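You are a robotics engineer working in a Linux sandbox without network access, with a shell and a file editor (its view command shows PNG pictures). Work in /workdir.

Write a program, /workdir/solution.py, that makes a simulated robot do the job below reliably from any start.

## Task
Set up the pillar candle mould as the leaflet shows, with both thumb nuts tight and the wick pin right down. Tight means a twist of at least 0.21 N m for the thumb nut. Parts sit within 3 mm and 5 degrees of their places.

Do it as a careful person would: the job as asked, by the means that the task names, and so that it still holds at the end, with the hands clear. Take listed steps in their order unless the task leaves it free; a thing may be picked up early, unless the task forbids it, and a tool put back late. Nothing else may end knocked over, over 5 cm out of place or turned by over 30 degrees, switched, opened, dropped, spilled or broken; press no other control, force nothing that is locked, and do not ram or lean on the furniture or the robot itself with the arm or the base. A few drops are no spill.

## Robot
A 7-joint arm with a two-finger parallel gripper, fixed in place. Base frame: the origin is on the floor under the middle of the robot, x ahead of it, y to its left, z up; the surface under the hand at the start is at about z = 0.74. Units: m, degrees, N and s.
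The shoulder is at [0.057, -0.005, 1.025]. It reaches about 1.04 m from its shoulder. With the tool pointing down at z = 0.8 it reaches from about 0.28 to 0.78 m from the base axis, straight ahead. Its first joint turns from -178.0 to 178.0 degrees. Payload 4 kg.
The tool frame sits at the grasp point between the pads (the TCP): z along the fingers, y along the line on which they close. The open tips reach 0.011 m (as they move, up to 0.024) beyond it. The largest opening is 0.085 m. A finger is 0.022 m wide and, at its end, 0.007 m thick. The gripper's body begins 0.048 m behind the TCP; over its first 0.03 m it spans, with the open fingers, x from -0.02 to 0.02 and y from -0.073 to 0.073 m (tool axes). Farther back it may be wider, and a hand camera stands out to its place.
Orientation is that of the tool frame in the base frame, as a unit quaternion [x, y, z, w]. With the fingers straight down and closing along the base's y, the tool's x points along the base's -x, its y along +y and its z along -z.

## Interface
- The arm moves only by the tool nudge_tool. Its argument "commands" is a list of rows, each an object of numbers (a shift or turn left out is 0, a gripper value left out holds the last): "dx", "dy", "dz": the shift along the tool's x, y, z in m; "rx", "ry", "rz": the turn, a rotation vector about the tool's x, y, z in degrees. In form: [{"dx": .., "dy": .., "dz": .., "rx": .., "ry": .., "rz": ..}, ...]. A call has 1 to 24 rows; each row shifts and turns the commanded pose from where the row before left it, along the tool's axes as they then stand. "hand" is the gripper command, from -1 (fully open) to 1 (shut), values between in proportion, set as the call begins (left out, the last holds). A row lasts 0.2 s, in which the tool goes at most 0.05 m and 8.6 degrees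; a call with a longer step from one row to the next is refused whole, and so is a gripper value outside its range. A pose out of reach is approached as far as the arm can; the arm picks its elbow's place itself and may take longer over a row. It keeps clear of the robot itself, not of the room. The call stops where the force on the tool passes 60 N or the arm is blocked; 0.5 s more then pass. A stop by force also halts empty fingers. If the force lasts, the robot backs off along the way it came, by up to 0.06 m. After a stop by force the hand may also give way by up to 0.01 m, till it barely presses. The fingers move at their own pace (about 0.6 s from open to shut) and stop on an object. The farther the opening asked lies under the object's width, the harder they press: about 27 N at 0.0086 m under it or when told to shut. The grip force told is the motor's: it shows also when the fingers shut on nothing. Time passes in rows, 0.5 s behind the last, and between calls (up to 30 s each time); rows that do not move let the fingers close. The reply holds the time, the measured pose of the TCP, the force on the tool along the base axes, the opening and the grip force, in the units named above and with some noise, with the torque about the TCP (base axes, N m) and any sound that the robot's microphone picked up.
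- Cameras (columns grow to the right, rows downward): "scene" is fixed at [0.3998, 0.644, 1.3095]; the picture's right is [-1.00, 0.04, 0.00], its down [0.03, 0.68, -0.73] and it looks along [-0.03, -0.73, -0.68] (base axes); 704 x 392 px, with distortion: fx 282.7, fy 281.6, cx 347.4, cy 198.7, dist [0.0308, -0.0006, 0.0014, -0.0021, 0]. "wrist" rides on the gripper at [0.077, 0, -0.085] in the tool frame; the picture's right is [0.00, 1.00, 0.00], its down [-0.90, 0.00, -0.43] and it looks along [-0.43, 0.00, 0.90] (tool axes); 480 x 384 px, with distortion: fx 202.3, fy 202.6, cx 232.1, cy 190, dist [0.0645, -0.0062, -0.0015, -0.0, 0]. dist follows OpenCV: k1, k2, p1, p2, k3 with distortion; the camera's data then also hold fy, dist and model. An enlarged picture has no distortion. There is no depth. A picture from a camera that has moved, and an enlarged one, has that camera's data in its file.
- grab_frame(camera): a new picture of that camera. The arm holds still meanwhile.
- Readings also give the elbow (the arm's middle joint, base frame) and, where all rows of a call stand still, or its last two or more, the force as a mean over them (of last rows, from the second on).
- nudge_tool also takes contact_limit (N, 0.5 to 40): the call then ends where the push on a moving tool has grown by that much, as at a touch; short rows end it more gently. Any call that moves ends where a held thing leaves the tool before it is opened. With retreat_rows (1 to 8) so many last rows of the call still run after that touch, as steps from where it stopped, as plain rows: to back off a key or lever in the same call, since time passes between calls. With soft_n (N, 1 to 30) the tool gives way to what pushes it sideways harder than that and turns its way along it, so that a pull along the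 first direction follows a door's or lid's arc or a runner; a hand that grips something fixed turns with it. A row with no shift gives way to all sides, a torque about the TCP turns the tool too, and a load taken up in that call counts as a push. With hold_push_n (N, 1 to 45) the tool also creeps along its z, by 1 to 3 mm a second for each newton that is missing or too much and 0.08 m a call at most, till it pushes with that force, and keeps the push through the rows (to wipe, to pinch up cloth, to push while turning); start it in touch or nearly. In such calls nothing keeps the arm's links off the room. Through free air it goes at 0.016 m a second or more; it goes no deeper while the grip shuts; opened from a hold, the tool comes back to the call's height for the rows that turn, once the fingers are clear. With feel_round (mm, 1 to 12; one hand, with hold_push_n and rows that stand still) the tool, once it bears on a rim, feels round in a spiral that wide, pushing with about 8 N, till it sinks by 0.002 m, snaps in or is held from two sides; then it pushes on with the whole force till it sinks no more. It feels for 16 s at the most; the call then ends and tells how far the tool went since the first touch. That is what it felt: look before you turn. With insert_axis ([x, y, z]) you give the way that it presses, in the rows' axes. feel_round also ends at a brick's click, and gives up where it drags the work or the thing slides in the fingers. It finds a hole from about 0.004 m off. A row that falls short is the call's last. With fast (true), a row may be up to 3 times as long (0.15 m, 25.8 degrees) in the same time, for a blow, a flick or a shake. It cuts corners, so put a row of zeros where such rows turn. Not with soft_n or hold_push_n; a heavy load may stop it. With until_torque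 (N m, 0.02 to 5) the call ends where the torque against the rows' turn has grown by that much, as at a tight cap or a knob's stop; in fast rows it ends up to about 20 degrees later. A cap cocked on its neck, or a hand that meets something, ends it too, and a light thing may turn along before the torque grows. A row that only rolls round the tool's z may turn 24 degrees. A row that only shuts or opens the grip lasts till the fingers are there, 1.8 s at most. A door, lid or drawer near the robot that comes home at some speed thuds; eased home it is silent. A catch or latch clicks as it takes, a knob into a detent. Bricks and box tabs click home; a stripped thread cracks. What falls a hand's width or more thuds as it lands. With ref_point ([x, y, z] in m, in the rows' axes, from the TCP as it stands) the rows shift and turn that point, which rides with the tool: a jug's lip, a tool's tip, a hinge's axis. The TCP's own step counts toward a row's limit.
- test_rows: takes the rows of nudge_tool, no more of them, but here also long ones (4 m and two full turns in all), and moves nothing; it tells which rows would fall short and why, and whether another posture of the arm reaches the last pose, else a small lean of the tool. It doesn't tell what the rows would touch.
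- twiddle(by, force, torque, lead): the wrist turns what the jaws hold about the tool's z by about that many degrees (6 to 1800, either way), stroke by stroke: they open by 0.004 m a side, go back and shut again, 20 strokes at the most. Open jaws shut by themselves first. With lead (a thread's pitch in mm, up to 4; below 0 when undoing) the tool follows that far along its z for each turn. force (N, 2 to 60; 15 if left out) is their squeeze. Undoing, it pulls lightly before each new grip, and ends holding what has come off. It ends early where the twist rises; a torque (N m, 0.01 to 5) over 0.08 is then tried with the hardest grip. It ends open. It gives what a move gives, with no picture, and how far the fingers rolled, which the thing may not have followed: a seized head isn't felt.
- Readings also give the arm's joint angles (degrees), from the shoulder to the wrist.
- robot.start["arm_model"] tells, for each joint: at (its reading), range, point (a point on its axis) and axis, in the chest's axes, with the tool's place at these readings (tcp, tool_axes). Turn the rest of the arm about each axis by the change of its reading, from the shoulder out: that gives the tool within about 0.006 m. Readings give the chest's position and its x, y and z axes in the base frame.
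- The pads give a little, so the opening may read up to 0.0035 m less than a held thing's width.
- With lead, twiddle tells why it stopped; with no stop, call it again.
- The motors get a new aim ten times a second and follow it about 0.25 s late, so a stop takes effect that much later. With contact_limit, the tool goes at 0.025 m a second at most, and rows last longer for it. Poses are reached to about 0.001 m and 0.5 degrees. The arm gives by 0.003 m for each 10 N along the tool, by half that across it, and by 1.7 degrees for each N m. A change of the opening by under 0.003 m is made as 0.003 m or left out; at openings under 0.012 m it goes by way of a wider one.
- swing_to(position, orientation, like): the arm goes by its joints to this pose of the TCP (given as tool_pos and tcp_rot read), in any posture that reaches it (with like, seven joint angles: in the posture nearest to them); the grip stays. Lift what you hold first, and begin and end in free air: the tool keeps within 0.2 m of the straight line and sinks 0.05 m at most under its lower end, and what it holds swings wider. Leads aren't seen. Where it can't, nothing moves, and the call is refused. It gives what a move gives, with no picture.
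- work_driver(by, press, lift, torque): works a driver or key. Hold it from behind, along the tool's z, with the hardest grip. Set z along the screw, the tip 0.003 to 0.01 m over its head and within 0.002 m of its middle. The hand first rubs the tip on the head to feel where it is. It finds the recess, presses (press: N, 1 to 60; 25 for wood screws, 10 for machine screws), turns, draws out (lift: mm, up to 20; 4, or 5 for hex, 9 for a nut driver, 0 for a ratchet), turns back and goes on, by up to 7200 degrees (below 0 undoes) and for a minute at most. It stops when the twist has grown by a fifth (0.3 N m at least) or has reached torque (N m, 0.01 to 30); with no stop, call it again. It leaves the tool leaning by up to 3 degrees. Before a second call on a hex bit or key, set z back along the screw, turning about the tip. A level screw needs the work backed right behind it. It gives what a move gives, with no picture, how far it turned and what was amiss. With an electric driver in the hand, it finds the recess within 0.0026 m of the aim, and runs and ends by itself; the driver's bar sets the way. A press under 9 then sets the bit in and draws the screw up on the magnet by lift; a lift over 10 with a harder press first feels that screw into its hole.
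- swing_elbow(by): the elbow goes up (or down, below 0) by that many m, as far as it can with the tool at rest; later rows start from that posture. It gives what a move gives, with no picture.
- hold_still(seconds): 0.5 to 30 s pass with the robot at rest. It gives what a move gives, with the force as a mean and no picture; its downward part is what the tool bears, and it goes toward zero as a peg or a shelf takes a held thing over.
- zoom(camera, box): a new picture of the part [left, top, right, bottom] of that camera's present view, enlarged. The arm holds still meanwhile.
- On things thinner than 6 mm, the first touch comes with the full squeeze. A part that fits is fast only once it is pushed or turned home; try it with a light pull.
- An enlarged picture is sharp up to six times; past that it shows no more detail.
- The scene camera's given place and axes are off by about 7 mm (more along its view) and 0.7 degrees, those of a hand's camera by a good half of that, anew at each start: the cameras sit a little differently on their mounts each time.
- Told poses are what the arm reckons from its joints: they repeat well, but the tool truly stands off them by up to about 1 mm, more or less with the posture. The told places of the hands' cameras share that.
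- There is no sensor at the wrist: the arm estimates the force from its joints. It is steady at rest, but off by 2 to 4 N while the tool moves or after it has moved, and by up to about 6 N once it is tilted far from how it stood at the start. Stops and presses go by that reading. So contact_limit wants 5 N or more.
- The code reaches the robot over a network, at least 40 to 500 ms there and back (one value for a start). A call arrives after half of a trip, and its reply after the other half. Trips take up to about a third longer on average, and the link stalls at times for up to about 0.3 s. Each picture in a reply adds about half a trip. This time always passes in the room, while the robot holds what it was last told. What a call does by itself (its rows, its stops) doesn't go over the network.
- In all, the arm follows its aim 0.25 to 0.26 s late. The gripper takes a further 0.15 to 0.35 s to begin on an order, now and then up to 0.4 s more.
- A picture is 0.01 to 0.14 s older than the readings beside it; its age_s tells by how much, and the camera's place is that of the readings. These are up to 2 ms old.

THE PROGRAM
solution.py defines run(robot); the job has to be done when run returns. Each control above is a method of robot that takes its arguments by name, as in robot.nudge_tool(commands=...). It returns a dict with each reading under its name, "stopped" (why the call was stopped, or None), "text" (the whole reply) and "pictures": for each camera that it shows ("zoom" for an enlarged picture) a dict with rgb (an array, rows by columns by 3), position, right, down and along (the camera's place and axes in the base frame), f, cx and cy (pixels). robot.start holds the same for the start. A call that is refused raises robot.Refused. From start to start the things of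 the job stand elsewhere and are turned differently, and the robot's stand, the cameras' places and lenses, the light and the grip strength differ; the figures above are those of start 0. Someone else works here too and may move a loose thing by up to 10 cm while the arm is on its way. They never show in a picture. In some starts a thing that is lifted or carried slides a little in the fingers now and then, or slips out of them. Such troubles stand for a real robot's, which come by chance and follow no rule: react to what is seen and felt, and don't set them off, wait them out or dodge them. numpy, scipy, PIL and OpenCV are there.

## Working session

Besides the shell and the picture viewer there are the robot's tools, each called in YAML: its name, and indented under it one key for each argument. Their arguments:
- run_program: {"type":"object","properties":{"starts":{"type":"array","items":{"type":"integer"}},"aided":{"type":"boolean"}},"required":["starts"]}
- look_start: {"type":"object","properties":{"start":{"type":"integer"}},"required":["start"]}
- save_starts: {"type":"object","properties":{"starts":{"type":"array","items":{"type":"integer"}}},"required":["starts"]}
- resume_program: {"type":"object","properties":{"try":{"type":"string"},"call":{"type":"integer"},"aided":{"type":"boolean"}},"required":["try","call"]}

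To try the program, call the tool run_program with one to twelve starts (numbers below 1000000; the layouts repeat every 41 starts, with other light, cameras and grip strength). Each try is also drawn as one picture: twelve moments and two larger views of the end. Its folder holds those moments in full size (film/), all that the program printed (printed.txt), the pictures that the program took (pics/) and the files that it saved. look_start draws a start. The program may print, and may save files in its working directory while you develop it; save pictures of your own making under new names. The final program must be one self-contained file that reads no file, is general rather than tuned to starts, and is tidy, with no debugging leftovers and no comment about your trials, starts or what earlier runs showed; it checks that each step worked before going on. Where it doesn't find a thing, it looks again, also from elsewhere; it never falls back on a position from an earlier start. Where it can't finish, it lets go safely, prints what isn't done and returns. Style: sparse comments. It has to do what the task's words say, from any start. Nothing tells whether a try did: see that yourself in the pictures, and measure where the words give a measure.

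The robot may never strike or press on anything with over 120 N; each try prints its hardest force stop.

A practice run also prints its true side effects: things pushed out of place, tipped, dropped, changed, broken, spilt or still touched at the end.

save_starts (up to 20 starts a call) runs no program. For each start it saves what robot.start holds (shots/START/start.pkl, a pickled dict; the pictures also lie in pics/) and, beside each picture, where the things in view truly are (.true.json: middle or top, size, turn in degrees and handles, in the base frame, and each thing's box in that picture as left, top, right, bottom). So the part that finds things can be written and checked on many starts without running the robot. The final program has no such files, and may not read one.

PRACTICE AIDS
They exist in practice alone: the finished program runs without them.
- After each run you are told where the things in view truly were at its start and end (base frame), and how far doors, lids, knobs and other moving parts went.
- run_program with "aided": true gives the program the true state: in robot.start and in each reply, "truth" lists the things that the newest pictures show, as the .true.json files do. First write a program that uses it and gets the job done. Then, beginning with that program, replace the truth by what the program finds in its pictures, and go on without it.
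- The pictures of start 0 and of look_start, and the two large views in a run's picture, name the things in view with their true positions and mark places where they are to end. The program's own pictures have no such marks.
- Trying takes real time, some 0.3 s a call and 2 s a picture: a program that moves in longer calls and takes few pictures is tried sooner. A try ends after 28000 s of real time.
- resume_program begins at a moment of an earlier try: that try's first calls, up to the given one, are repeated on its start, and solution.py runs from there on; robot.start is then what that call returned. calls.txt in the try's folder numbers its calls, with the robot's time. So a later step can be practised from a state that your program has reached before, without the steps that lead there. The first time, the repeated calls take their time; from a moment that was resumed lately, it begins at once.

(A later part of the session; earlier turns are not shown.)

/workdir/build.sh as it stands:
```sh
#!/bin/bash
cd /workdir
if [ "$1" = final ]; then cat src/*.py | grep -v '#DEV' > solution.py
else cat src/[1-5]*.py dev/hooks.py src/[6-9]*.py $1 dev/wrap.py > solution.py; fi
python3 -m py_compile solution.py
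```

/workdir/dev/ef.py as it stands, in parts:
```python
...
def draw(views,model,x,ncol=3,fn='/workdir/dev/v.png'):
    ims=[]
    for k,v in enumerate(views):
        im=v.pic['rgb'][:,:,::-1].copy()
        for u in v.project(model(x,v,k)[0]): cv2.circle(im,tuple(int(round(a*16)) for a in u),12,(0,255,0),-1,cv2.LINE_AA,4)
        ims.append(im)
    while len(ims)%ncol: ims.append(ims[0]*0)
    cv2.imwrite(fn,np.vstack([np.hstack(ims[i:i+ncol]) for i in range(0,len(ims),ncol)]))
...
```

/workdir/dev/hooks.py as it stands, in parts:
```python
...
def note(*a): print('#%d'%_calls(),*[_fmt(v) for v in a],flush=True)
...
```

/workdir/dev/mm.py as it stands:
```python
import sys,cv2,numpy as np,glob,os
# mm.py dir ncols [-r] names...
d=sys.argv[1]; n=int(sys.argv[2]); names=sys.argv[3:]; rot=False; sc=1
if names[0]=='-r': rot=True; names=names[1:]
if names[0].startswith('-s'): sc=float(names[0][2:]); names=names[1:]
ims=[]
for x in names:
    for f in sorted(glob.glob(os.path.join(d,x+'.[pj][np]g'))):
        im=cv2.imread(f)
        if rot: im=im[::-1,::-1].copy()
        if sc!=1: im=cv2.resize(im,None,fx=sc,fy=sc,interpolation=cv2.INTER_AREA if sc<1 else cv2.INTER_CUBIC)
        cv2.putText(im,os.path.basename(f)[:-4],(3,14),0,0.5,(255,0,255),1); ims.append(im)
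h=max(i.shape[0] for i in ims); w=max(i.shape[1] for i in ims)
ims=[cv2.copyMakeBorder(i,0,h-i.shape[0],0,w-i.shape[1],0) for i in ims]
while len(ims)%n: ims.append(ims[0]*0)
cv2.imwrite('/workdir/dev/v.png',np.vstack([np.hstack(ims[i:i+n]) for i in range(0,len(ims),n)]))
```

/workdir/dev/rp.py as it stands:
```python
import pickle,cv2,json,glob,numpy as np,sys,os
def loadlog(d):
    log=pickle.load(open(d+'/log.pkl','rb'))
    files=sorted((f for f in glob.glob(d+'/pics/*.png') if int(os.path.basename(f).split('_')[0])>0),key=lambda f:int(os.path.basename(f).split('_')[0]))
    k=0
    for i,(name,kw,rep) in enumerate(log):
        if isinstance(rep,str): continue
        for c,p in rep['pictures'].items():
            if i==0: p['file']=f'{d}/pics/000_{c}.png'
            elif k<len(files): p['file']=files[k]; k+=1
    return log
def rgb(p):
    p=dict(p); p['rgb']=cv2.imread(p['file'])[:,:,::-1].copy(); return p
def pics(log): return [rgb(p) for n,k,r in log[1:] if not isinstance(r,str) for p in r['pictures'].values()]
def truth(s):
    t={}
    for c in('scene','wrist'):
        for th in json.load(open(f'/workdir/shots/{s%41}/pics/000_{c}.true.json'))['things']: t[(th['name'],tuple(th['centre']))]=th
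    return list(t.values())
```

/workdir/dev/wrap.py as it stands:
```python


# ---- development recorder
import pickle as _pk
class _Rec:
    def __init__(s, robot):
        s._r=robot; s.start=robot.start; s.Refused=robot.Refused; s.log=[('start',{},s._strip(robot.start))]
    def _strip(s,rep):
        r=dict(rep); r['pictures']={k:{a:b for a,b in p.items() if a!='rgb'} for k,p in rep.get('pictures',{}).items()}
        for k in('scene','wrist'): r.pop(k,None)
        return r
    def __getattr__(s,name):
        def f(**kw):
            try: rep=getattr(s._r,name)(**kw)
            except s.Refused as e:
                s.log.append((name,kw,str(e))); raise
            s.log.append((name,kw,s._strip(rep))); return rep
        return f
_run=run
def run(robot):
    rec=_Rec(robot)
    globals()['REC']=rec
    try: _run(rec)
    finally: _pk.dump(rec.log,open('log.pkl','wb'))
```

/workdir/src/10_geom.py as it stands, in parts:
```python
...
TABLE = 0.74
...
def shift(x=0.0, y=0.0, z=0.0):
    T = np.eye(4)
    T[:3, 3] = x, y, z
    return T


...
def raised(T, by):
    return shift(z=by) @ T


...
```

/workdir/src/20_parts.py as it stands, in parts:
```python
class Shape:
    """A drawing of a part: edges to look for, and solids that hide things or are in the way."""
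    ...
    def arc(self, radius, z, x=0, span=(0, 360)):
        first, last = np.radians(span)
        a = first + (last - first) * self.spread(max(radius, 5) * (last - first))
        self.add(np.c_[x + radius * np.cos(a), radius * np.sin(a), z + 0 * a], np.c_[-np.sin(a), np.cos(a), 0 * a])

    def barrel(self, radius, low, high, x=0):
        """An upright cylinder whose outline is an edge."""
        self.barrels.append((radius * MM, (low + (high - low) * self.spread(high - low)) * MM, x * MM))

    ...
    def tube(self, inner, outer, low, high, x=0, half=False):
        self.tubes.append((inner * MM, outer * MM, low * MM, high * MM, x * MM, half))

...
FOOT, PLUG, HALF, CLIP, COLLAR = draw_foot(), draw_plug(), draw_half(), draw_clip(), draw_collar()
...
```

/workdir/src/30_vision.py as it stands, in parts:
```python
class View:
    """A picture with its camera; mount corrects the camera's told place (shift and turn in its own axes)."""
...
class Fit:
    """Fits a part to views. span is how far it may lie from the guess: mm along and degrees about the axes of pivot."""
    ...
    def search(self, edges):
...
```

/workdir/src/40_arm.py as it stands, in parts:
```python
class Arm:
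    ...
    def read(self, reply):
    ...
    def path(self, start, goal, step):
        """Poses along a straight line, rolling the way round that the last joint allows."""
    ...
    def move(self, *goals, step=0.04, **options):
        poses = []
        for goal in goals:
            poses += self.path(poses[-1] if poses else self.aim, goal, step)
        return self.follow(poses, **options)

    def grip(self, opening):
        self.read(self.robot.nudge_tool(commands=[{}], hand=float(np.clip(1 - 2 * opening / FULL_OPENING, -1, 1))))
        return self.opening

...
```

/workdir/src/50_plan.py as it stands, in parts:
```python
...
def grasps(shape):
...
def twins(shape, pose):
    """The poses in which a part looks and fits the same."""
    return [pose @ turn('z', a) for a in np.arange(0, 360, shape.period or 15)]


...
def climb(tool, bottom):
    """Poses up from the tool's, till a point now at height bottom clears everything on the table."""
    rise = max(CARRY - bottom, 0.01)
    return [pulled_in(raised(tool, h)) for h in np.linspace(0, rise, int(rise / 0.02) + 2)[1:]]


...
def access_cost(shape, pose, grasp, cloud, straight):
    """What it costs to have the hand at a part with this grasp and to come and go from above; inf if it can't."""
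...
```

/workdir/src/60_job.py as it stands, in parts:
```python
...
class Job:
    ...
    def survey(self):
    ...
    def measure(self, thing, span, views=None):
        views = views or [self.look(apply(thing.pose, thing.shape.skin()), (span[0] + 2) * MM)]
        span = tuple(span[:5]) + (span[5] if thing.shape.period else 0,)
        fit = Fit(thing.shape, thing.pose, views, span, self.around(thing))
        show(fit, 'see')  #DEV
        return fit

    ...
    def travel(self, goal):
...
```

View /workdir/dev/v.png

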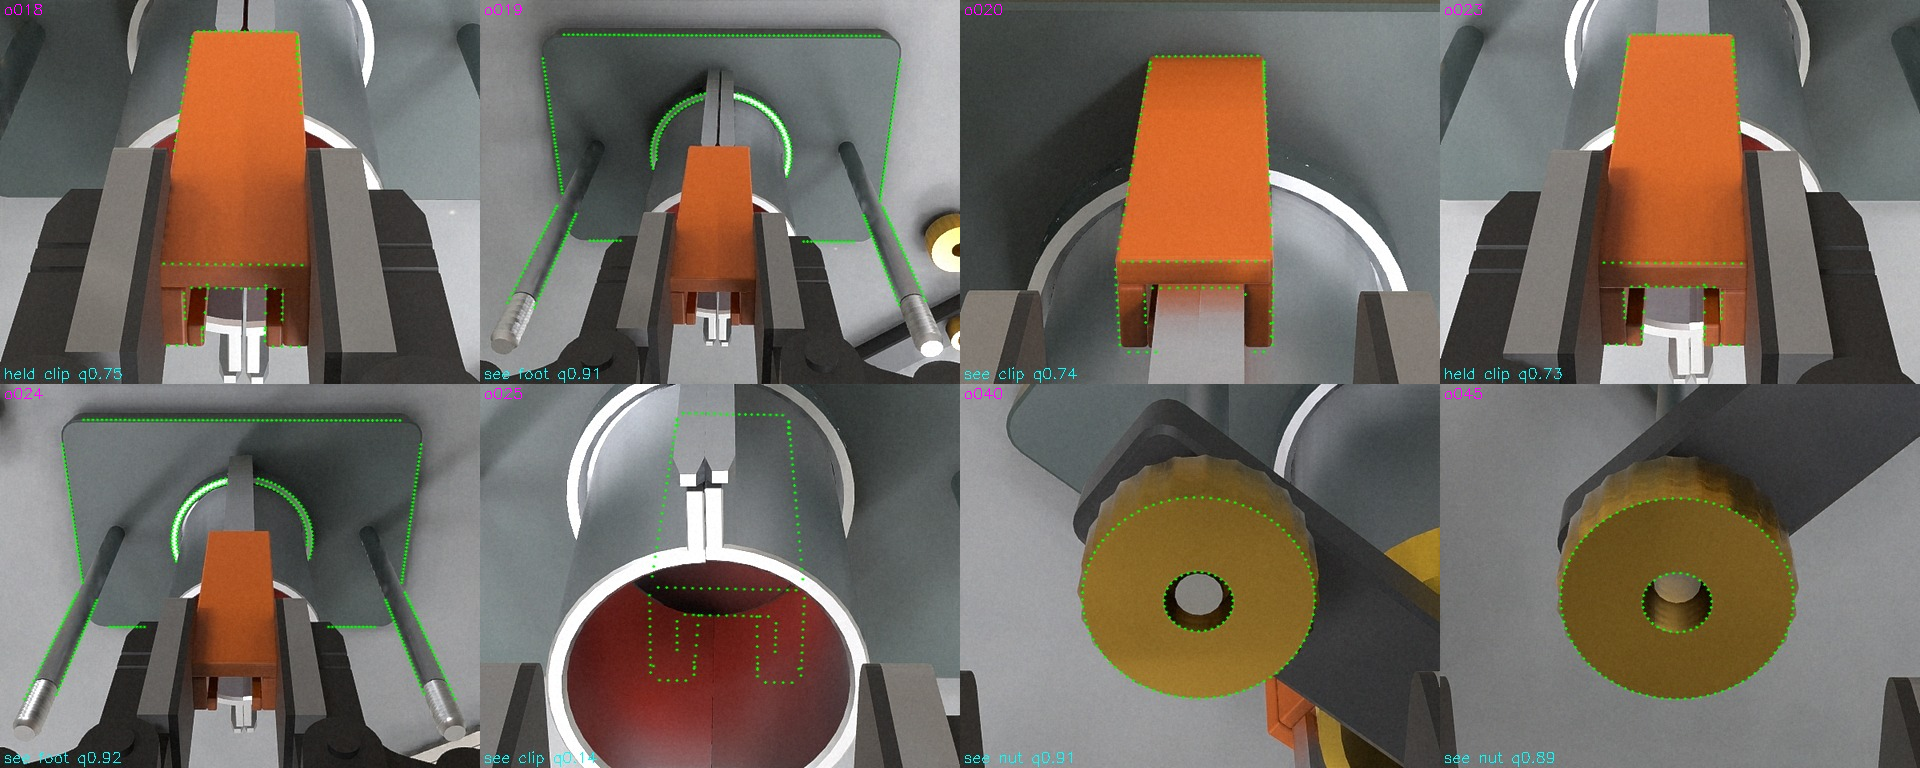

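```bash
cd /workdir && cat dev/lay.py; python3 - <<'E'
import sys; sys.path.insert(0,'dev')
from rp import *
for s in (0,4,8):
    print(s)
    for t in truth(s): print('  ',{k:v for k,v in t.items() if k not in('box',)})
E
```

```text
import pickle,cv2,numpy as np,json
ims=[]
col={'mould foot':(80,80,60),'mould plug':(0,0,220),'mould half':(150,150,150),'mould clip':(0,120,255),'pouring collar':(0,210,230),'mould bridge':(0,0,0),'wick pin':(20,40,90),'thumb nut':(30,160,200),'pin block':(110,160,210)}
for s in range(20):
    d=pickle.load(open(f'shots/{s}/start.pkl','rb'))
    t={}
    for c in('scene','wrist'):
        for th in json.load(open(f'shots/{s}/pics/000_{c}.true.json'))['things']:
            t[(th['name'],tuple(th['centre']))]=th
    im=np.full((330,400,3),255,np.uint8)
    f=lambda x,y:(int((0.62-y)*400),int((1.0-x)*400))
    sh=d['arm_model']['point'][0]
    cv2.circle(im,f(sh[0],sh[1]),int(0.72*400),(0,200,0));cv2.circle(im,f(sh[0],sh[1]),int(0.25*400),(0,200,0))
    rs=[]
    for k,th in t.items():
        a=np.radians(th['yaw']);c=np.array(th['centre'][:2]);sx,sy=th['size'][:2]
        R=np.array([[np.cos(a),-np.sin(a)],[np.sin(a),np.cos(a)]])
        P=[f(*(c+R@np.array([i*sx/2,j*sy/2]))) for i,j in((1,1),(1,-1),(-1,-1),(-1,1))]
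        if th['name'] in col:
            cv2.fillPoly(im,[np.array(P)],col[th['name']]); rs.append((round(float(np.hypot(c[0]-sh[0],c[1]-sh[1])),3),th['name']))
            if th['name'] in('mould half','mould clip'): cv2.line(im,f(*c),f(*(c+R[:,0]*0.04)),(255,0,0))
        else: cv2.polylines(im,[np.array(P)],True,(255,0,255))
    cv2.putText(im,str(s),(5,20),0,0.7,(0,0,255),2); ims.append(cv2.copyMakeBorder(im,1,0,1,0,0))
    ft=[th for th in t.values() if th['name']=='mould foot']
    print(s,len(rs),sh,d['chest position'],max(rs),min(rs),[(x['centre'],x['yaw'],x['foot_top_z']) for x in ft],d['joint angles'])
cv2.imwrite('dev/v.png',np.vstack([np.hstack(ims[i:i+5]) for i in range(0,20,5)]))
0
   {'name': 'mould foot', 'centre': [0.597, 0.196, 0.81], 'size': [0.16, 0.11, 0.14], 'yaw': -130.0, 'tilt': 0, 'foot_top_z': [0.74, 0.88]}
   {'name': 'mould plug', 'centre': [0.354, 0.349, 0.751], 'size': [0.048, 0.048, 0.022], 'yaw': -43.0, 'tilt': 0, 'foot_top_z': [0.74, 0.762]}
   {'name': 'mould half', 'centre': [0.659, 0.393, 0.78], 'size': [0.028, 0.084, 0.08], 'yaw': 132.0, 'tilt': 0, 'foot_top_z': [0.74, 0.82]}
   {'name': 'mould clip', 'centre': [0.622, 0.051, 0.77], 'size': [0.018, 0.013, 0.06], 'yaw': -87.0, 'tilt': 0, 'foot_top_z': [0.74, 0.8]}
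   {'name': 'mould half', 'centre': [0.462, 0.35, 0.78], 'size': [0.028, 0.084, 0.08], 'yaw': 52.0, 'tilt': 0, 'foot_top_z': [0.74, 0.82]}
   {'name': 'mould clip', 'centre': [0.551, 0.027, 0.77], 'size': [0.018, 0.013, 0.06], 'yaw': -93.0, 'tilt': 0, 'foot_top_z': [0.74, 0.8]}
   {'name': 'pouring collar', 'centre': [0.415, 0.443, 0.75], 'size': [0.057, 0.057, 0.021], 'yaw': -93.0, 'tilt': 0, 'foot_top_z': [0.74, 0.761]}
   {'name': 'mould bridge', 'centre': [0.42, 0.166, 0.751], 'size': [0.15, 0.022, 0.022], 'yaw': -93.0, 'tilt': 0, 'foot_top_z': [0.74, 0.762]}
   {'name': 'wick pin', 'centre': [0.559, -0.088, 0.81], 'size': [0.018, 0.018, 0.128], 'yaw': -90.0, 'tilt': 1, 'foot_top_z': [0.746, 0.875]}
   {'name': 'thumb nut', 'centre': [0.472, 0.138, 0.748], 'size': [0.03, 0.029, 0.017], 'yaw': 96.0, 'tilt': 0, 'foot_top_z': [0.74, 0.757]}
   {'name': 'thumb nut', 'centre': [0.472, -0.049, 0.748], 'size': [0.03, 0.029, 0.017], 'yaw': -117.0, 'tilt': 0, 'foot_top_z': [0.74, 0.757]}
   {'name': 'pin block', 'centre': [0.56, -0.089, 0.76], 'size': [0.06, 0.06, 0.04], 'yaw': -90.0, 'tilt': 0, 'foot_top_z': [0.74, 0.78]}
4
   {'name': 'mould foot', 'centre': [0.723, 0.071, 0.81], 'size': [0.16, 0.11, 0.14], 'yaw': 138.0, 'tilt': 0, 'foot_top_z': [0.74, 0.88]}
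   {'name': 'mould plug', 'centre': [0.538, 0.273, 0.751], 'size': [0.048, 0.048, 0.022], 'yaw': -60.0, 'tilt': 0, 'foot_top_z': [0.74, 0.762]}
   {'name': 'mould half', 'centre': [0.84, 0.236, 0.78], 'size': [0.028, 0.084, 0.08], 'yaw': -42.0, 'tilt': 0, 'foot_top_z': [0.74, 0.82]}
   {'name': 'mould clip', 'centre': [0.659, -0.052, 0.77], 'size': [0.018, 0.013, 0.06], 'yaw': -126.0, 'tilt': 0, 'foot_top_z': [0.74, 0.8]}
   {'name': 'mould half', 'centre': [0.471, 0.181, 0.78], 'size': [0.028, 0.084, 0.08], 'yaw': -62.0, 'tilt': 0, 'foot_top_z': [0.74, 0.82]}
   {'name': 'mould clip', 'centre': [0.657, -0.106, 0.77], 'size': [0.018, 0.013, 0.06], 'yaw': -60.0, 'tilt': 0, 'foot_top_z': [0.74, 0.8]}
   {'name': 'pouring collar', 'centre': [0.631, 0.211, 0.75], 'size': [0.057, 0.057, 0.021], 'yaw': -94.0, 'tilt': 0, 'foot_top_z': [0.74, 0.761]}
   {'name': 'mould bridge', 'centre': [0.472, 0.061, 0.751], 'size': [0.15, 0.022, 0.022], 'yaw': -58.0, 'tilt': 0, 'foot_top_z': [0.74, 0.762]}
   {'name': 'wick pin', 'centre': [0.644, -0.234, 0.81], 'size': [0.018, 0.018, 0.128], 'yaw': -125.0, 'tilt': 1, 'foot_top_z': [0.746, 0.875]}
   {'name': 'thumb nut', 'centre': [0.515, -0.153, 0.748], 'size': [0.03, 0.029, 0.017], 'yaw': -14.0, 'tilt': 0, 'foot_top_z': [0.74, 0.757]}
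   {'name': 'thumb nut', 'centre': [0.585, -0.053, 0.748], 'size': [0.03, 0.029, 0.017], 'yaw': -140.0, 'tilt': 0, 'foot_top_z': [0.74, 0.757]}
8
   {'name': 'mould foot', 'centre': [0.731, 0.217, 0.81], 'size': [0.16, 0.11, 0.14], 'yaw': -91.0, 'tilt': 0, 'foot_top_z': [0.74, 0.88]}
   {'name': 'mould plug', 'centre': [0.542, -0.1, 0.751], 'size': [0.048, 0.048, 0.022], 'yaw': -19.0, 'tilt': 0, 'foot_top_z': [0.74, 0.762]}
   {'name': 'mould half', 'centre': [0.611, 0.276, 0.78], 'size': [0.028, 0.084, 0.08], 'yaw': -105.0, 'tilt': 0, 'foot_top_z': [0.74, 0.82]}
   {'name': 'mould clip', 'centre': [0.597, 0.027, 0.77], 'size': [0.018, 0.013, 0.06], 'yaw': -121.0, 'tilt': 0, 'foot_top_z': [0.74, 0.8]}
   {'name': 'mould half', 'centre': [0.711, 0.369, 0.78], 'size': [0.028, 0.084, 0.08], 'yaw': -47.0, 'tilt': 0, 'foot_top_z': [0.74, 0.82]}
   {'name': 'mould clip', 'centre': [0.574, -0.012, 0.77], 'size': [0.018, 0.013, 0.06], 'yaw': -101.0, 'tilt': 0, 'foot_top_z': [0.74, 0.8]}
   {'name': 'pouring collar', 'centre': [0.486, 0.304, 0.75], 'size': [0.057, 0.057, 0.021], 'yaw': -143.0, 'tilt': 0, 'foot_top_z': [0.74, 0.761]}
   {'name': 'mould bridge', 'centre': [0.557, 0.152, 0.751], 'size': [0.15, 0.022, 0.022], 'yaw': -65.0, 'tilt': 0, 'foot_top_z': [0.74, 0.762]}
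   {'name': 'wick pin', 'centre': [0.68, -0.152, 0.81], 'size': [0.018, 0.018, 0.128], 'yaw': -57.0, 'tilt': 1, 'foot_top_z': [0.746, 0.875]}
   {'name': 'thumb nut', 'centre': [0.535, 0.035, 0.748], 'size': [0.03, 0.029, 0.017], 'yaw': 53.0, 'tilt': 0, 'foot_top_z': [0.74, 0.757]}
   {'name': 'thumb nut', 'centre': [0.739, 0.026, 0.748], 'size': [0.03, 0.029, 0.017], 'yaw': -118.0, 'tilt': 0, 'foot_top_z': [0.74, 0.757]}
   {'name': 'pin block', 'centre': [0.682, -0.153, 0.76], 'size': [0.06, 0.06, 0.04], 'yaw': -57.0, 'tilt': 0, 'foot_top_z': [0.74, 0.78]}
   {'name': 'brown wax layer', 'centre': [0.75, -0.4, 0.748], 'size': [0.186, 0.052, 0.016], 'yaw': -90.0, 'tilt': 0, 'foot_top_z': [0.74, 0.756]}
```

View /workdir/dev/m0.png

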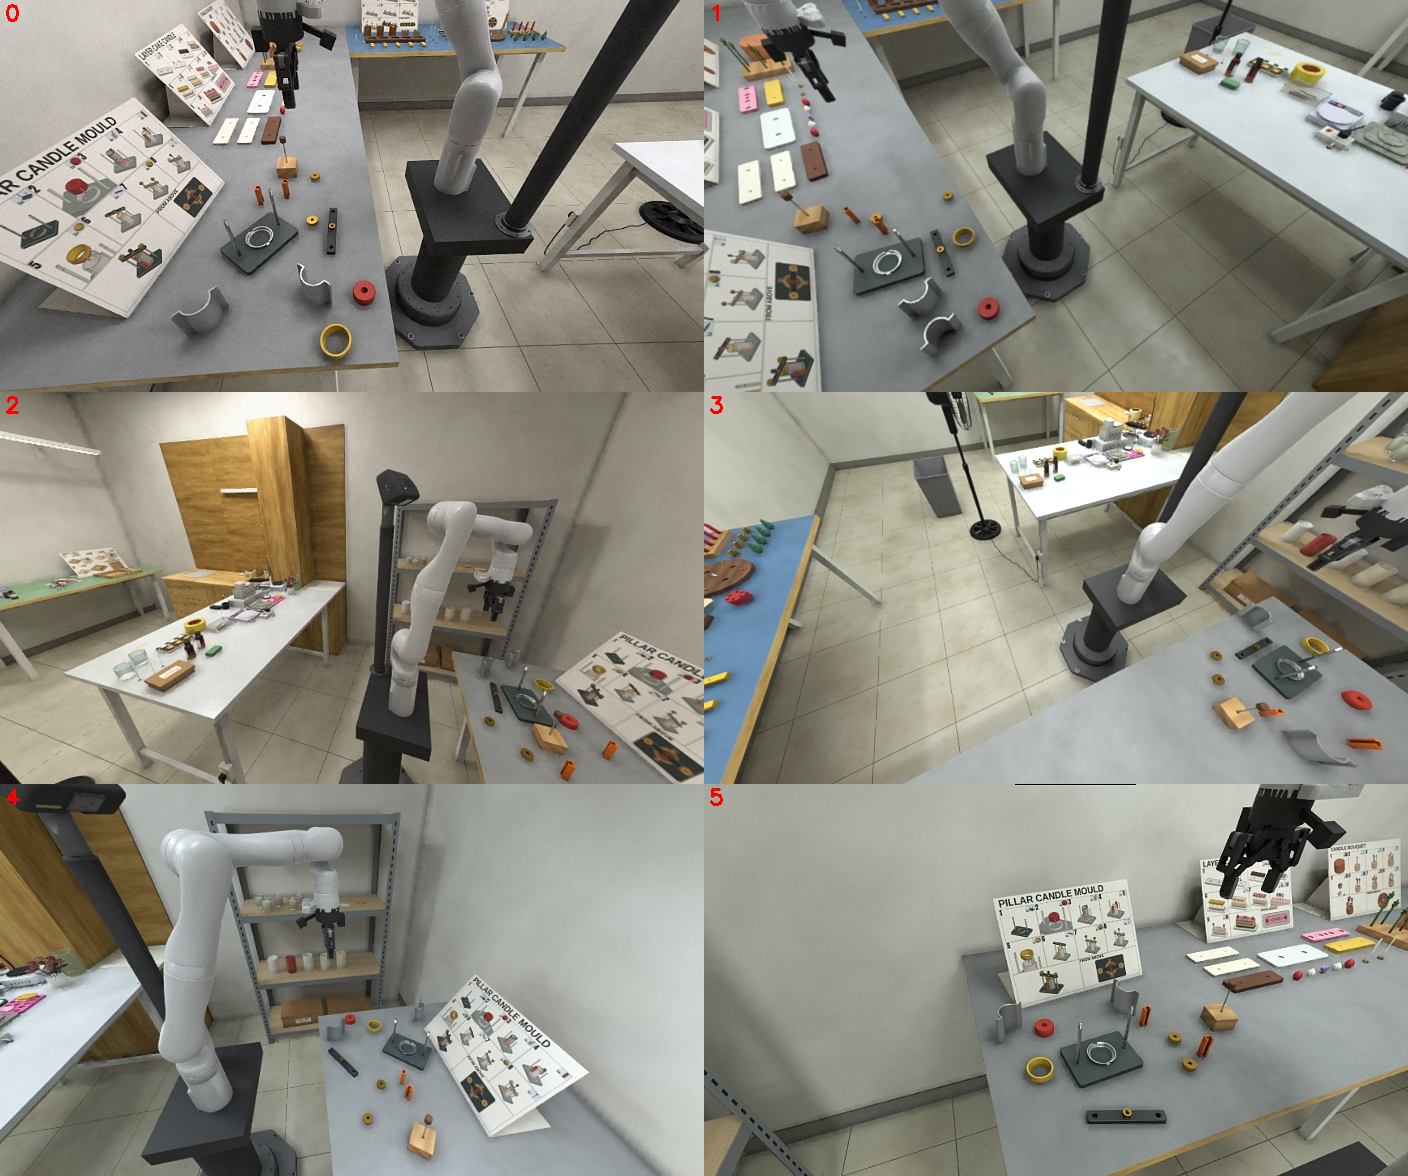

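```bash
cd /workdir && cat > /tmp/exA.py <<'E'


def run(robot):
    job = Job(robot); arm = job.arm
    job.survey()
    foot = job.foot
    goal = shift(-0.025, 0, 0) @ foot.pose
    cloud = job.cloud([])
    best = min((g.cost + access_cost(FOOT, T, g, cloud[cloud[:, 2] > TABLE + 0.03], 0.01), i, j) for i, g in enumerate(grasps(FOOT)) for j, T in enumerate(twins(FOOT, foot.pose)))
    note('best', best)
    g = grasps(FOOT)[best[1]]; foot.pose = twins(FOOT, foot.pose)[best[2]]
    tool = foot.pose @ g.tool
    arm.grip(g.open)
    job.travel(raised(tool, 0.02))
    foot.pose = job.measure(foot, (3, 3, 0, 0, 0, 2)).pose
    tool = foot.pose @ g.tool
    note(arm.move(raised(tool, 0.014)), arm.move(tool, step=0.002, contact_limit=8), arm.pose[:3, 3] - tool[:3, 3])
    arm.grip(0); note('grip', arm.opening, arm.force)
    for k in range(5):
        note(arm.move(shift(-0.005) @ arm.aim, step=0.001, contact_limit=25), arm.pose[:3, 3] - tool[:3, 3], arm.force)
    for k in range(4):
        note(arm.move(raised(arm.aim, 0.002), step=0.001, contact_limit=25), arm.pose[:3, 3] - tool[:3, 3], arm.force)
    note(arm.move(raised(arm.aim, -0.008), step=0.001), arm.pose[:3, 3] - tool[:3, 3], arm.force)
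    arm.grip(g.open)
    arm.move(*climb(arm.aim, TABLE + 0.018))
E
./build.sh /tmp/exA.py
```

```text
(no output)
```

run_program:
  starts: [4]

```text
start 4: the program ran to its end; ended at 88 s after 50 calls; force stops 0; side effects: none; picture: runs/008_start4/film.png
truly, at the start (base frame, m): mould foot middle [0.723, 0.071, 0.81], turned 138.0 degrees; mould plug middle [0.538, 0.273, 0.751], turned -60.0 degrees; mould half middle [0.84, 0.236, 0.78], turned -42.0 degrees; mould clip middle [0.659, -0.052, 0.77], turned -126.0 degrees; mould half middle [0.471, 0.181, 0.78], turned -62.0 degrees; mould clip middle [0.657, -0.106, 0.77], turned -60.0 degrees; pouring collar middle [0.631, 0.211, 0.75], turned -94.0 degrees; mould bridge middle [0.472, 0.061, 0.751], turned -58.0 degrees; wick pin middle [0.644, -0.234, 0.81], turned -125.0 degrees; thumb nut middle [0.515, -0.153, 0.748], turned -14.0 degrees; thumb nut middle [0.585, -0.053, 0.748], turned -140.0 degrees
truly, at the end (base frame, m): mould foot middle [0.7, 0.071, 0.81], turned 137.0 degrees; mould plug middle [0.538, 0.273, 0.751], turned -60.0 degrees; mould half middle [0.84, 0.236, 0.78], turned -42.0 degrees; mould clip middle [0.659, -0.052, 0.77], turned -126.0 degrees; mould half middle [0.471, 0.181, 0.78], turned -62.0 degrees; mould clip middle [0.657, -0.106, 0.77], turned -60.0 degrees; pouring collar middle [0.631, 0.211, 0.75], turned -94.0 degrees; mould bridge middle [0.472, 0.061, 0.751], turned -58.0 degrees; wick pin middle [0.644, -0.234, 0.81], turned -125.0 degrees; thumb nut middle [0.515, -0.153, 0.748], turned -14.0 degrees; thumb nut middle [0.585, -0.053, 0.748], turned -140.0 degrees; leaflet middle [0.934, -0.041, 0.873], turned -90.0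 degrees; pin block middle [0.644, -0.235, 0.76], turned -125.0 degrees
#32 calibration [-1.8 4.1 -2.7 -3.3 3.8 -2.6] 0.872 <724.2 70.8 740.0|0.0 0.0 138.0>
#32 survey plug 0.669 0.752 <538.2 273.8 740.0|0.0 0.0 0.0>
#32 survey plug 0.139 0.274 <535.2 285.9 740.0|0.0 0.0 0.0>
#32 survey half 0.877 0.753 <465.0 193.6 740.0|0.0 0.0 -62.2>
#32 survey half 0.694 0.787 <830.0 246.6 740.0|0.0 0.0 -41.9>
#32 survey half 0.533 0.348 <629.2 219.6 740.0|0.0 0.0 119.1>
#32 survey clip 0.346 0.834 <658.0 -105.1 740.0|0.0 0.0 -59.9>
#32 survey clip 0.297 0.828 <659.3 -50.9 740.0|0.0 0.0 -125.1>
#32 survey clip 0.0721 0.11 <827.9 -128.8 740.0|0.0 0.0 157.4>
#32 survey collar 0.601 0.882 <631.3 211.9 740.0|0.0 0.0 0.0>
#32 survey collar 0.063 0.719 <723.4 71.4 740.0|0.0 0.0 0.0>
#32 survey bridge 0.787 0.842 <472.9 62.0 740.0|0.0 0.0 121.8>
#32 survey bridge 0.407 0.254 <941.1 -185.5 740.0|0.0 0.0 90.6>
#32 survey nut 0.783 0.889 <515.9 -152.0 740.0|0.0 0.0 0.0>
#32 survey nut 0.687 0.958 <585.3 -52.4 740.0|0.0 0.0 0.0>
#32 survey nut 0.195 0.325 <883.1 -107.1 740.0|0.0 0.0 0.0>
#32 survey block 0.749 0.84 <644.4 -234.8 740.0|0.0 0.0 54.6>
#32 survey block 0.339 0.424 <736.1 -419.7 740.0|0.0 0.0 -0.2>
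#32 survey pin 0.445 0.435 <653.4 -38.9 746.2|0.0 0.0 0.0>
#32 survey pin 0.36 0.344 <653.6 -69.7 746.2|0.0 0.0 0.0>
#32 best (np.float64(0.0), 0, 1)
#35 o1 see foot q0.87 n390 d <-0.4 -0.3 0.0|0.0 0.0 0.0>
#37 None None [-0.7 -0.2 -0.7]mm
#38 grip 0.0633 [0.4 0.1 -1.0]
#39 None [-0.9 -0.4 0.8]mm [10.2 0.3 -0.9]
#40 None [-4.2 -0.6 1.5]mm [13.1 -0.4 -0.7]
#41 None [-8.6 -0.5 1.5]mm [12.8 0.3 -0.3]
#42 None [-12.9 -0.3 1.4]mm [10.5 -0.8 -0.8]
#43 None [-18.4 -0.0 1.6]mm [11.2 -0.9 -0.9]
#44 None [-20.1 0.1 1.6]mm [9.4 -0.2 -4.2]
#45 None [-21.1 0.3 1.5]mm [8.1 0.2 -5.2]
#46 None [-22.1 0.3 2.1]mm [8.1 0.1 -8.5]
#47 None [-23.2 -0.0 2.5]mm [6.9 0.3 -10.6]
#48 None [-23.7 -0.0 2.7]mm [0.1 0.7 4.9]
```

```bash
cd /workdir && python3 dev/mm.py runs/007_start0 4 o001 o002 o003 o005 o046 o047 o048 o050; cat dev/dims.py | head -60; cat dev/ef.py | head -75
```

```text
from ef import *
np.set_printoptions(suppress=True,precision=2,linewidth=160)
D='/workdir/runs/005_start0'; m=np.load('mount0.npy')
def place(e,x):
    R=Rot.from_euler('z',x[2]*10).as_matrix(); return e[0]@R.T+[x[0],x[1],0.74],e[1]@R.T
def sil(c,r,z0,z1,C,n=20):
    d=C[:2]-c; L=np.linalg.norm(d); a=np.arctan2(d[1],d[0]); b=np.arccos(r/L)
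    return cat(*[line([c[0]+r*np.cos(a+s*b),c[1]+r*np.sin(a+s*b),z0],[c[0]+r*np.cos(a+s*b),c[1]+r*np.sin(a+s*b),z1],n) for s in(-1,1)])
def loc(v,x): return Rot.from_euler('z',x[2]*10).as_matrix().T@(v.C-[x[0],x[1],0.74])
def run(names,pose,dims,f,Ls=(6,5,4,3,2,2),fix=(),freem=False):
    V=load(D,names); keys=list(dims); n=len(keys)
    for v in V: v.mount(m)
    def model(x,v,k): return place(f({a:b for a,b in zip(keys,x[3:3+n])},loc(v,x)),x[:3]+np.r_[x[9+n+2*k:11+n+2*k],0])
    x=np.r_[pose[0],pose[1],np.radians(pose[2])/10,np.array(list(dims.values()))/1000,m,np.zeros(2*len(V))]
    sc=np.r_[[0.003]*3,[1e-7 if k in fix else 0.002 for k in keys],[0.001 if freem else 1e-7]*6,[0.00003]*(2*len(V))]
    x=fit(model,x,V,sc,Ls=Ls,mount=lambda x:x[3+n:9+n])
    print(x[:2]*1000,np.degrees(x[2]*10).round(2),{k:float(round(a*1000,2)) for k,a in zip(keys,x[3:])},x[3+n:9+n]*1000,x[9+n:]*1000)
    return V,model,x
O=np.zeros(2)
def foot(d,C):
    e=[circ(O,d[r],d[z],a+12,a+168,40) for a in(-90,90) for r,z in(('ro','zr'),('rt','zr'))]
    e+=[circ(O,d['ri'],d['zl'])]
    for s in(-1,1):
        e+=[line([s*d['a'],-.045,d['zp']],[s*d['a'],.045,d['zp']]),line([-.07,s*d['b'],d['zp']],[.07,s*d['b'],d['zp']]),circ([s*d['s'],0],d['rs'],d['zs'],n=16),sil(np.array([s*d['s'],0]),d['rr'],.07,.135,C)]
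    return cat(*e)
def ring(d,C):
    e=[circ(O,d[r],d[z],a+12,a+168,40) for a in(-90,90) for r,z in(('ro','zr'),('rt','zr'),('rc','zc'))]
    return cat(*e,circ(O,d['ri'],d['zl']))
def half(d,C):
    e=[circ(O,d['ro'],d['h'],-82,82,50),circ(O,d['ri'],d['h'],-85,85,50)]
    for s in(-1,1): e+=[line([d['x0'],s*.026,d['h']],[d['x0'],s*.037,d['h']],12),line([d['x1'],s*.029,d['h']],[d['x1'],s*.037,d['h']],10)]
    return cat(*e)
def clip(d,C):
    a,b,h,i,g=d['a'],d['b'],d['h'],d['i'],d['g']
    e=[line([-a*.9,b,h],[a*.9,b,h]),line([-i*.9,d['yb'],h],[i*.9,d['yb'],h])]
    for s in(-1,1): e+=[line([s*a,-b*.9,h],[s*a,b*.9,h]),line([s*a*.9,-b,h],[s*g*1.1,-b,h],8),line([s*i,d['yb']*.8,h],[s*i,d['yl']*.9,h],8),line([s*g,-b*.9,h],[s*g,d['yl']*1.1,h],6),line([s*g*1.1,d['yl'],h],[s*i*.9,d['yl'],h],4)]
    return cat(*e)
def bridge(d,C):
    e=[circ(O,d['rb'],d['zb'],n=30),circ(O,d['rf'],d['zb'],n=20)]
    for s in(-1,1): e+=[line([s*d['a'],-.007,d['z']],[s*d['a'],.007,d['z']],8),line([-.07,s*d['b'],d['z']],[.07,s*d['b'],d['z']]),circ([s*d['s'],0],d['rh'],d['z'],n=20)]
    return cat(*e)
def pin(d,C):
    t=np.array([d['tx'],d['ty']])
    return cat(circ(t,d['rt'],d['zt'],n=30),sil(t*.9,d['rk'],.115,.130,C),sil(t*.5,d['rr'],.06,.085,C))
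if __name__=='__main__':
  r=run([f'foot{i}' for i in range(6)]+[f'ring{i}' for i in range(6)],[.5964,.196,50],dict(ro=32.5,zr=26,rt=30.1,ri=24.4,zl=19,a=80,b=55,zp=12,s=60,rs=3,zs=140,rr=4),foot,fix=('zs',),freem=True,Ls=(8,6,5,4,3,2,2))
  m=r[2][15:21]; np.save('mount0b.npy',m)
  draw(r[0][:6],r[1],r[2])
  run([f'ring{i}' for i in range(6)],[.5964,.196,50],dict(ro=32.5,zr=26,rt=30.1,rc=28.3,zc=23,ri=24.4,zl=19),ring)
  run([f'half{i}' for i in range(6)],[.462-.0143*.616,.35-.0143*.788,52],dict(ro=27.5,ri=25,h=80,x0=0,x1=2.5),half,Ls=(8,6,5,4,3,2,2))
  run([f'clip{i}' for i in range(6)],[.5505,.0273,-93],dict(a=8.9,b=6.25,h=60,i=5.7,g=3.75,yb=2.65,yl=-2.7),clip)
  run([f'bridge{i}' for i in range(6)],[.419,.166,-93],dict(rb=8,zb=22,rf=4.5,a=75,b=11,z=10,s=60,rh=5.3),bridge)
  run([f'pin{i}' for i in range(6)],[.56,-.089,0],dict(tx=-2,ty=1,rt=7,zt=134.5,rk=9,rr=2),pin,Ls=(15,10,6,4,3,2,2))
import numpy as np, cv2, pickle
from scipy.spatial.transform import Rotation as Rot
from scipy.ndimage import gaussian_filter1d
class View:
    def __init__(s,pic):
        s.pic=pic; s.img=pic['rgb'].astype(np.float32)
        s.C0=np.array(pic['position']); u,_,v=np.linalg.svd(np.array([pic['right'],pic['down'],pic['along']])); s.M0=u@v
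        s.f=np.array([pic['f'],pic.get('fy',pic['f'])]); s.c=np.array([pic['cx'],pic['cy']]); s.dist=pic.get('dist'); s.mount(np.zeros(6))
    def mount(s,m):
        s.C=s.C0+s.M0.T@m[:3]; s.M=Rot.from_rotvec(m[3:]).as_matrix().T@s.M0
    def project(s,P):
        d=(P-s.C)@s.M.T; x=d[...,:2]/d[...,2:]
        if s.dist is not None:
            k1,k2,p1,p2,_=s.dist; a,b=x[...,0],x[...,1]; r2=a*a+b*b; g=1+k1*r2+k2*r2*r2
            x=np.stack([a*g+2*p1*a*b+p2*(r2+2*a*a),b*g+p1*(r2+2*b*b)+2*p2*a*b],-1)
        return x*s.f+s.c
    def sample(s,uv):
        return cv2.remap(s.img,uv[...,0].astype(np.float32),uv[...,1].astype(np.float32),cv2.INTER_LINEAR,borderMode=cv2.BORDER_REPLICATE)
    def back(s,uv,z):
        x=(np.array(uv,float)-s.c)/s.f; d=s.M.T@np.array([*x,1]); return s.C+d*(z-s.C[2])/d[2]
def search(v,P,T,L,pol=None):
    uv=v.project(P); t=v.project(P+1e-4*T)-uv; t/=np.linalg.norm(t,axis=1,keepdims=True)+1e-12
    n=np.stack([-t[:,1],t[:,0]],1); K=int(L)+4; k=np.arange(-K,K+.01,0.5)
    prof=sum(v.sample(uv[:,None]+n[:,None]*k[None,:,None]+a*t[:,None]) for a in(-1.5,0,1.5))/3
    g=gaussian_filter1d(prof,1.6,axis=1,order=1)*2
    m=np.linalg.norm(g,axis=2)
    if pol is not None: m=m*np.where(pol[:,None]*g.sum(2)>=0,1,0)
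    pk=np.zeros_like(m,bool); pk[:,1:-1]=(m[:,1:-1]>=m[:,:-2])&(m[:,1:-1]>m[:,2:])
    sc=np.sqrt(m)*pk*np.exp(-(k/L)**2)*(abs(k)<=L)
    j=np.clip(sc.argmax(1),1,len(k)-2); i=np.arange(len(P))
    a,b,c=m[i,j-1],m[i,j],m[i,j+1]
    d=k[j]+0.5*np.clip(0.5*(a-c)/(a-2*b+c-1e-9),-1,1)
    H,W=v.img.shape[:2]
    ok=(sc.max(1)>0)&(b>3)&(uv[:,0]>3)&(uv[:,0]<W-4)&(uv[:,1]>3)&(uv[:,1]<H-4)
    return uv+n*d[:,None],n,ok
def fit(model,x0,views,scale,Ls=(20,12,8,5,3,3),mount=None,prior=None):
    x=np.array(x0,float); scale=np.array(scale,float); xs=x.copy()
    def pts(x,k):
        if mount is not None: views[k].mount(mount(x))
        return model(x,views[k],k)
    for L in Ls:
        obs=[]
        for k,v in enumerate(views):
            r=pts(x,k); obs.append(search(v,r[0],r[1],L,r[2] if len(r)>2 else None))
        def res(x): return np.concatenate([(((views[k].project(pts(x,k)[0]))-e)*n).sum(1)[ok] for k,(e,n,ok) in enumerate(obs)])
        for it in range(4):
            r=res(x); J=np.stack([(res(x+np.eye(len(x))[i]*scale[i]*1e-3)-r)/1e-3 for i in range(len(x))],1)
            w=1/(1+(r/max(0.4,L/5))**2)
            H=J.T@(J*w[:,None])+np.eye(len(x)); x=x-scale*np.linalg.solve(H,J.T@(w*r)+(x-xs)/scale)
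    r=res(x); print('n',len(r),'med',np.median(abs(r)).round(2),'inl',(abs(r)<1).mean().round(2))
    return x
def circ(c,r,z,a0=0,a1=360,n=60):
    a=np.radians(a0+(a1-a0)*(np.arange(n)+.5)/n)
    return np.stack([c[0]+r*np.cos(a),c[1]+r*np.sin(a),z+0*a],1),np.stack([-np.sin(a),np.cos(a),0*a],1)
def line(a,b,n=20):
    a,b=np.array(a,float),np.array(b,float); t=(np.arange(n)+.5)/n
    return a+(b-a)*t[:,None],np.tile((b-a)/np.linalg.norm(b-a),(n,1))
def cat(*e): return np.vstack([x[0] for x in e]),np.vstack([x[1] for x in e])
def draw(views,model,x,ncol=3,fn='/workdir/dev/v.png'):
    ims=[]
    for k,v in enumerate(views):
        im=v.pic['rgb'][:,:,::-1].copy()
        for u in v.project(model(x,v,k)[0]): cv2.circle(im,tuple(int(round(a*16)) for a in u),12,(0,255,0),-1,cv2.LINE_AA,4)
        ims.append(im)
    while len(ims)%ncol: ims.append(ims[0]*0)
    cv2.imwrite(fn,np.vstack([np.hstack(ims[i:i+ncol]) for i in range(0,len(ims),ncol)]))
def load(d,names): return [View(pickle.load(open(f'{d}/{n}.pkl','rb'))) for n in names]
def rectify(v,c,z,yaw,half,res):
    g=np.arange(-half,half,res); X,Y=np.meshgrid(g,-g); a=np.radians(yaw)
    P=np.stack([c[0]+X*np.cos(a)-Y*np.sin(a),c[1]+X*np.sin(a)+Y*np.cos(a),z+0*X],-1)
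    return v.sample(v.project(P)).astype(np.uint8)[:,:,::-1].copy()
```

View /workdir/dev/v.png

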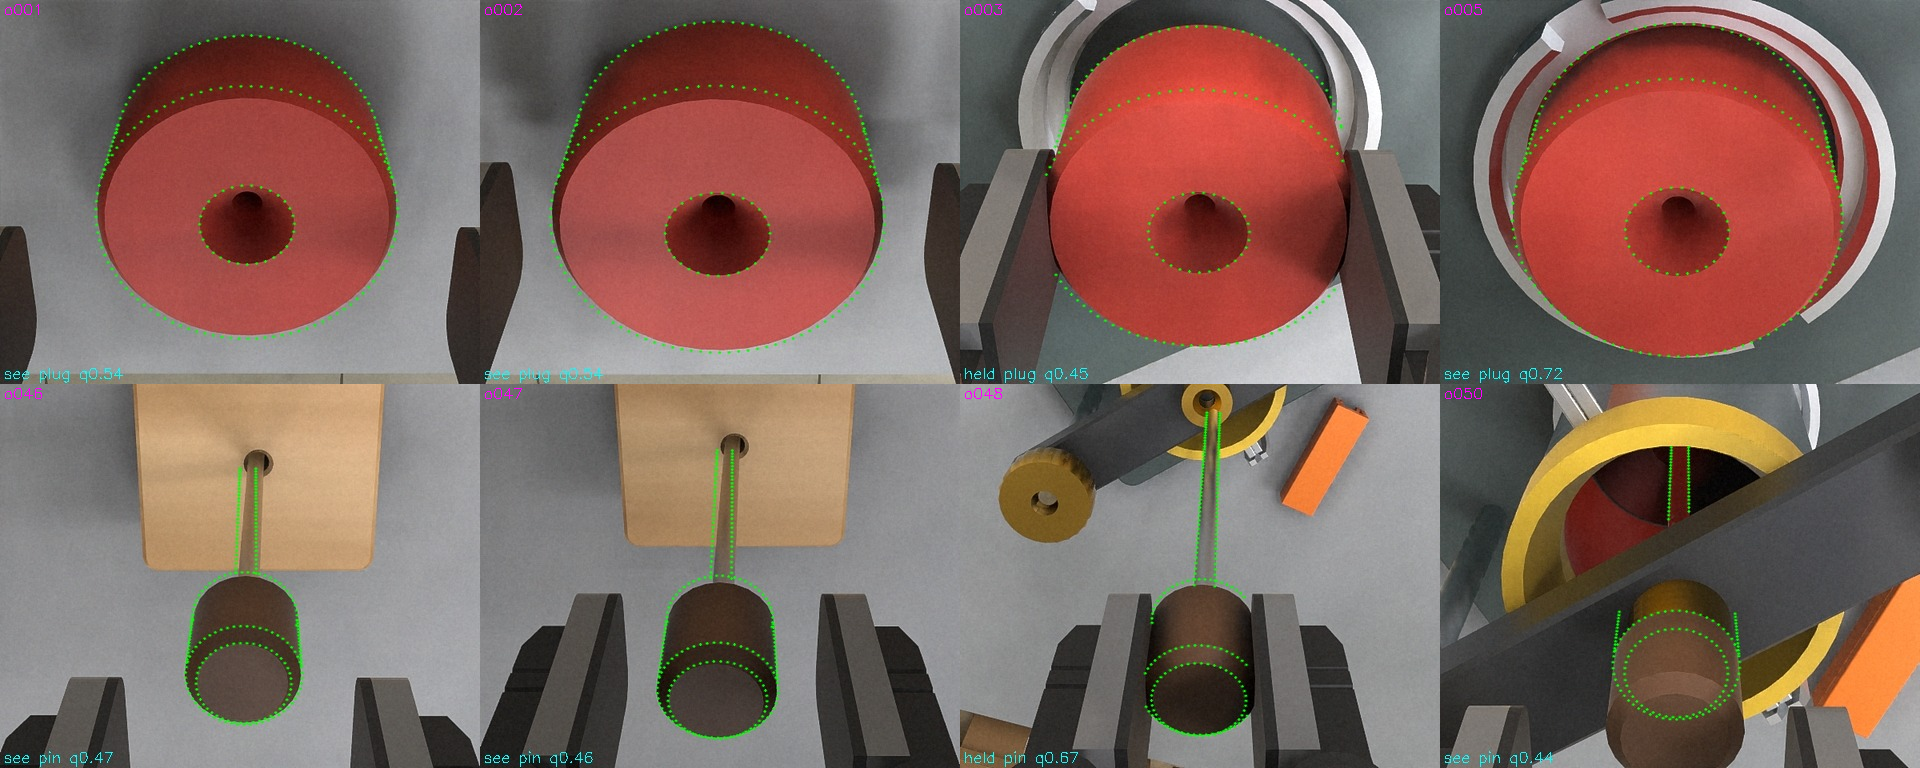

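```bash
cd /workdir && head -20 runs/007_start0/printed.txt | cut -c1-150 | head -3; grep -n "o[1-5] " runs/007_start0/printed.txt | cut -c1-120; cat > dev/tune.py <<'E'
import sys; sys.path.insert(0,'/workdir/dev')
from det import *
def view_at(d,log,i,mount):
    for n,k,r in log[:i+1]:
        if not isinstance(r,str) and 'tool_pos' in r:
            T=shift(*r['tool_pos']); T[:3,:3]=Rotation.from_quat(r['tcp_rot']).as_matrix(); w=r['gripper_width']
    return View(rgb(log[i][2]['pictures']['zoom']),T,w,mount)
def tune(draw,dims,cases,steps=(0.5,0.25,0.12)):
    def score(d):
        s=draw(**d); return np.mean([Fit(s,P,V,span).quality for P,V,span in cases])
    best=score(dims)
    for st in steps:
        for rep in range(3):
            ch=False
            for k in dims:
                for sg in(-1,1):
                    d=dict(dims); d[k]+=sg*st; q=score(d)
                    if q>best+1e-3: best,dims,ch=q,d,True
            if not ch: break
        print(round(best,3),{k:round(v,2) for k,v in dims.items()},flush=True)
    return dims
E
cat > /tmp/t1.py <<'E'
import sys; sys.path.insert(0,'/workdir/dev')
from tune import *
d='/workdir/runs/007_start0'; log=loadlog(d)
import re
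m=np.array([float(x) for x in re.search(r'calibration \[(.*?)\]',open(d+'/printed.txt').read()).group(1).split()])/1000
Z=[i for i,e in enumerate(log) if e[0]=='zoom']; print(Z[19:26],m)
def plug(rt,r,zc,rh,zb):
    s=Shape('plug',period=0); s.arc(rh,22); s.arc(rt,22); s.arc(r,zb); s.barrel(r,3,19); s.tube(0,min(r,rt),zb,21.8); s.tube(0,r,zb,zc); return s
P=shift(0.3535,0.349,0.74)
cases=[(P,[view_at(d,log,i,m)],(3,3,0,0,0,0)) for i in Z[19:21]]
tune(plug,dict(rt=22.5,r=23.8,zc=20.5,rh=7.5,zb=1),cases)
def pin(rt,r,z1,z0,rr):
    s=Shape('pin',1.0,period=0); s.arc(rt,128.5); s.arc(r,z1); s.arc(r,z0); s.barrel(r,112,125); s.spacing=2; s.barrel(rr,42,100); s.tube(0,r,z0,z1); s.tube(0,rr,0,z0); return s
P=shift(0.560,-0.089,0.7462)
cases=[(P,[view_at(d,log,i,m) for i in (214,217)],(2,2,0,2,2,0))]
tune(pin,dict(rt=7.25,r=9,z1=126.5,z0=110.5,rr=1.95),cases)
E
python3 /tmp/t1.py
```

```text
#32 calibration [2.3 -1.9 2.6 -3.1 3.2 -0.3] 0.877 <596.4 195.6 740.0|0.0 0.0 49.6>
#32 survey plug 0.692 0.753 <351.9 349.5 740.0|0.0 0.0 0.0>
#32 survey plug 0.171 0.298 <367.7 352.5 740.0|0.0 0.0 0.0>
22:#35 o1 see plug q0.54 n201 d <0.6 -1.4 0.0|0.0 0.0 0.0>
24:#38 o2 see plug q0.54 n201 d <0.1 0.1 0.0|0.0 0.0 0.0>
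26:#42 o3 held plug q0.45 n156 d <-0.2 0.8 1.1|-0.7 0.4 -0.0>
27:#43 o4 see foot q0.88 n312 d <0.1 -0.2 -0.2|0.0 0.0 -0.1>
34:#52 o5 see plug q0.72 n203 d <0.9 -0.6 0.8|-0.0 -1.5 0.0>
[35, 38, 42, 43, 52, 56, 59] [ 0.0023 -0.0019  0.0026 -0.0031  0.0032 -0.0003]
0.893 {'rt': 22.5, 'r': 23.8, 'zc': 20.5, 'rh': 7.5, 'zb': 0.5}
0.893 {'rt': 22.5, 'r': 23.8, 'zc': 20.5, 'rh': 7.5, 'zb': 0.5}
0.937 {'rt': 22.5, 'r': 23.92, 'zc': 20.5, 'rh': 7.5, 'zb': 0.86}
0.814 {'rt': 6.75, 'r': 9, 'z1': 126.5, 'z0': 110.5, 'rr': 1.95}
0.903 {'rt': 7.0, 'r': 9, 'z1': 126.25, 'z0': 110.25, 'rr': 1.95}
0.903 {'rt': 7.0, 'r': 9, 'z1': 126.25, 'z0': 110.25, 'rr': 1.95}
```

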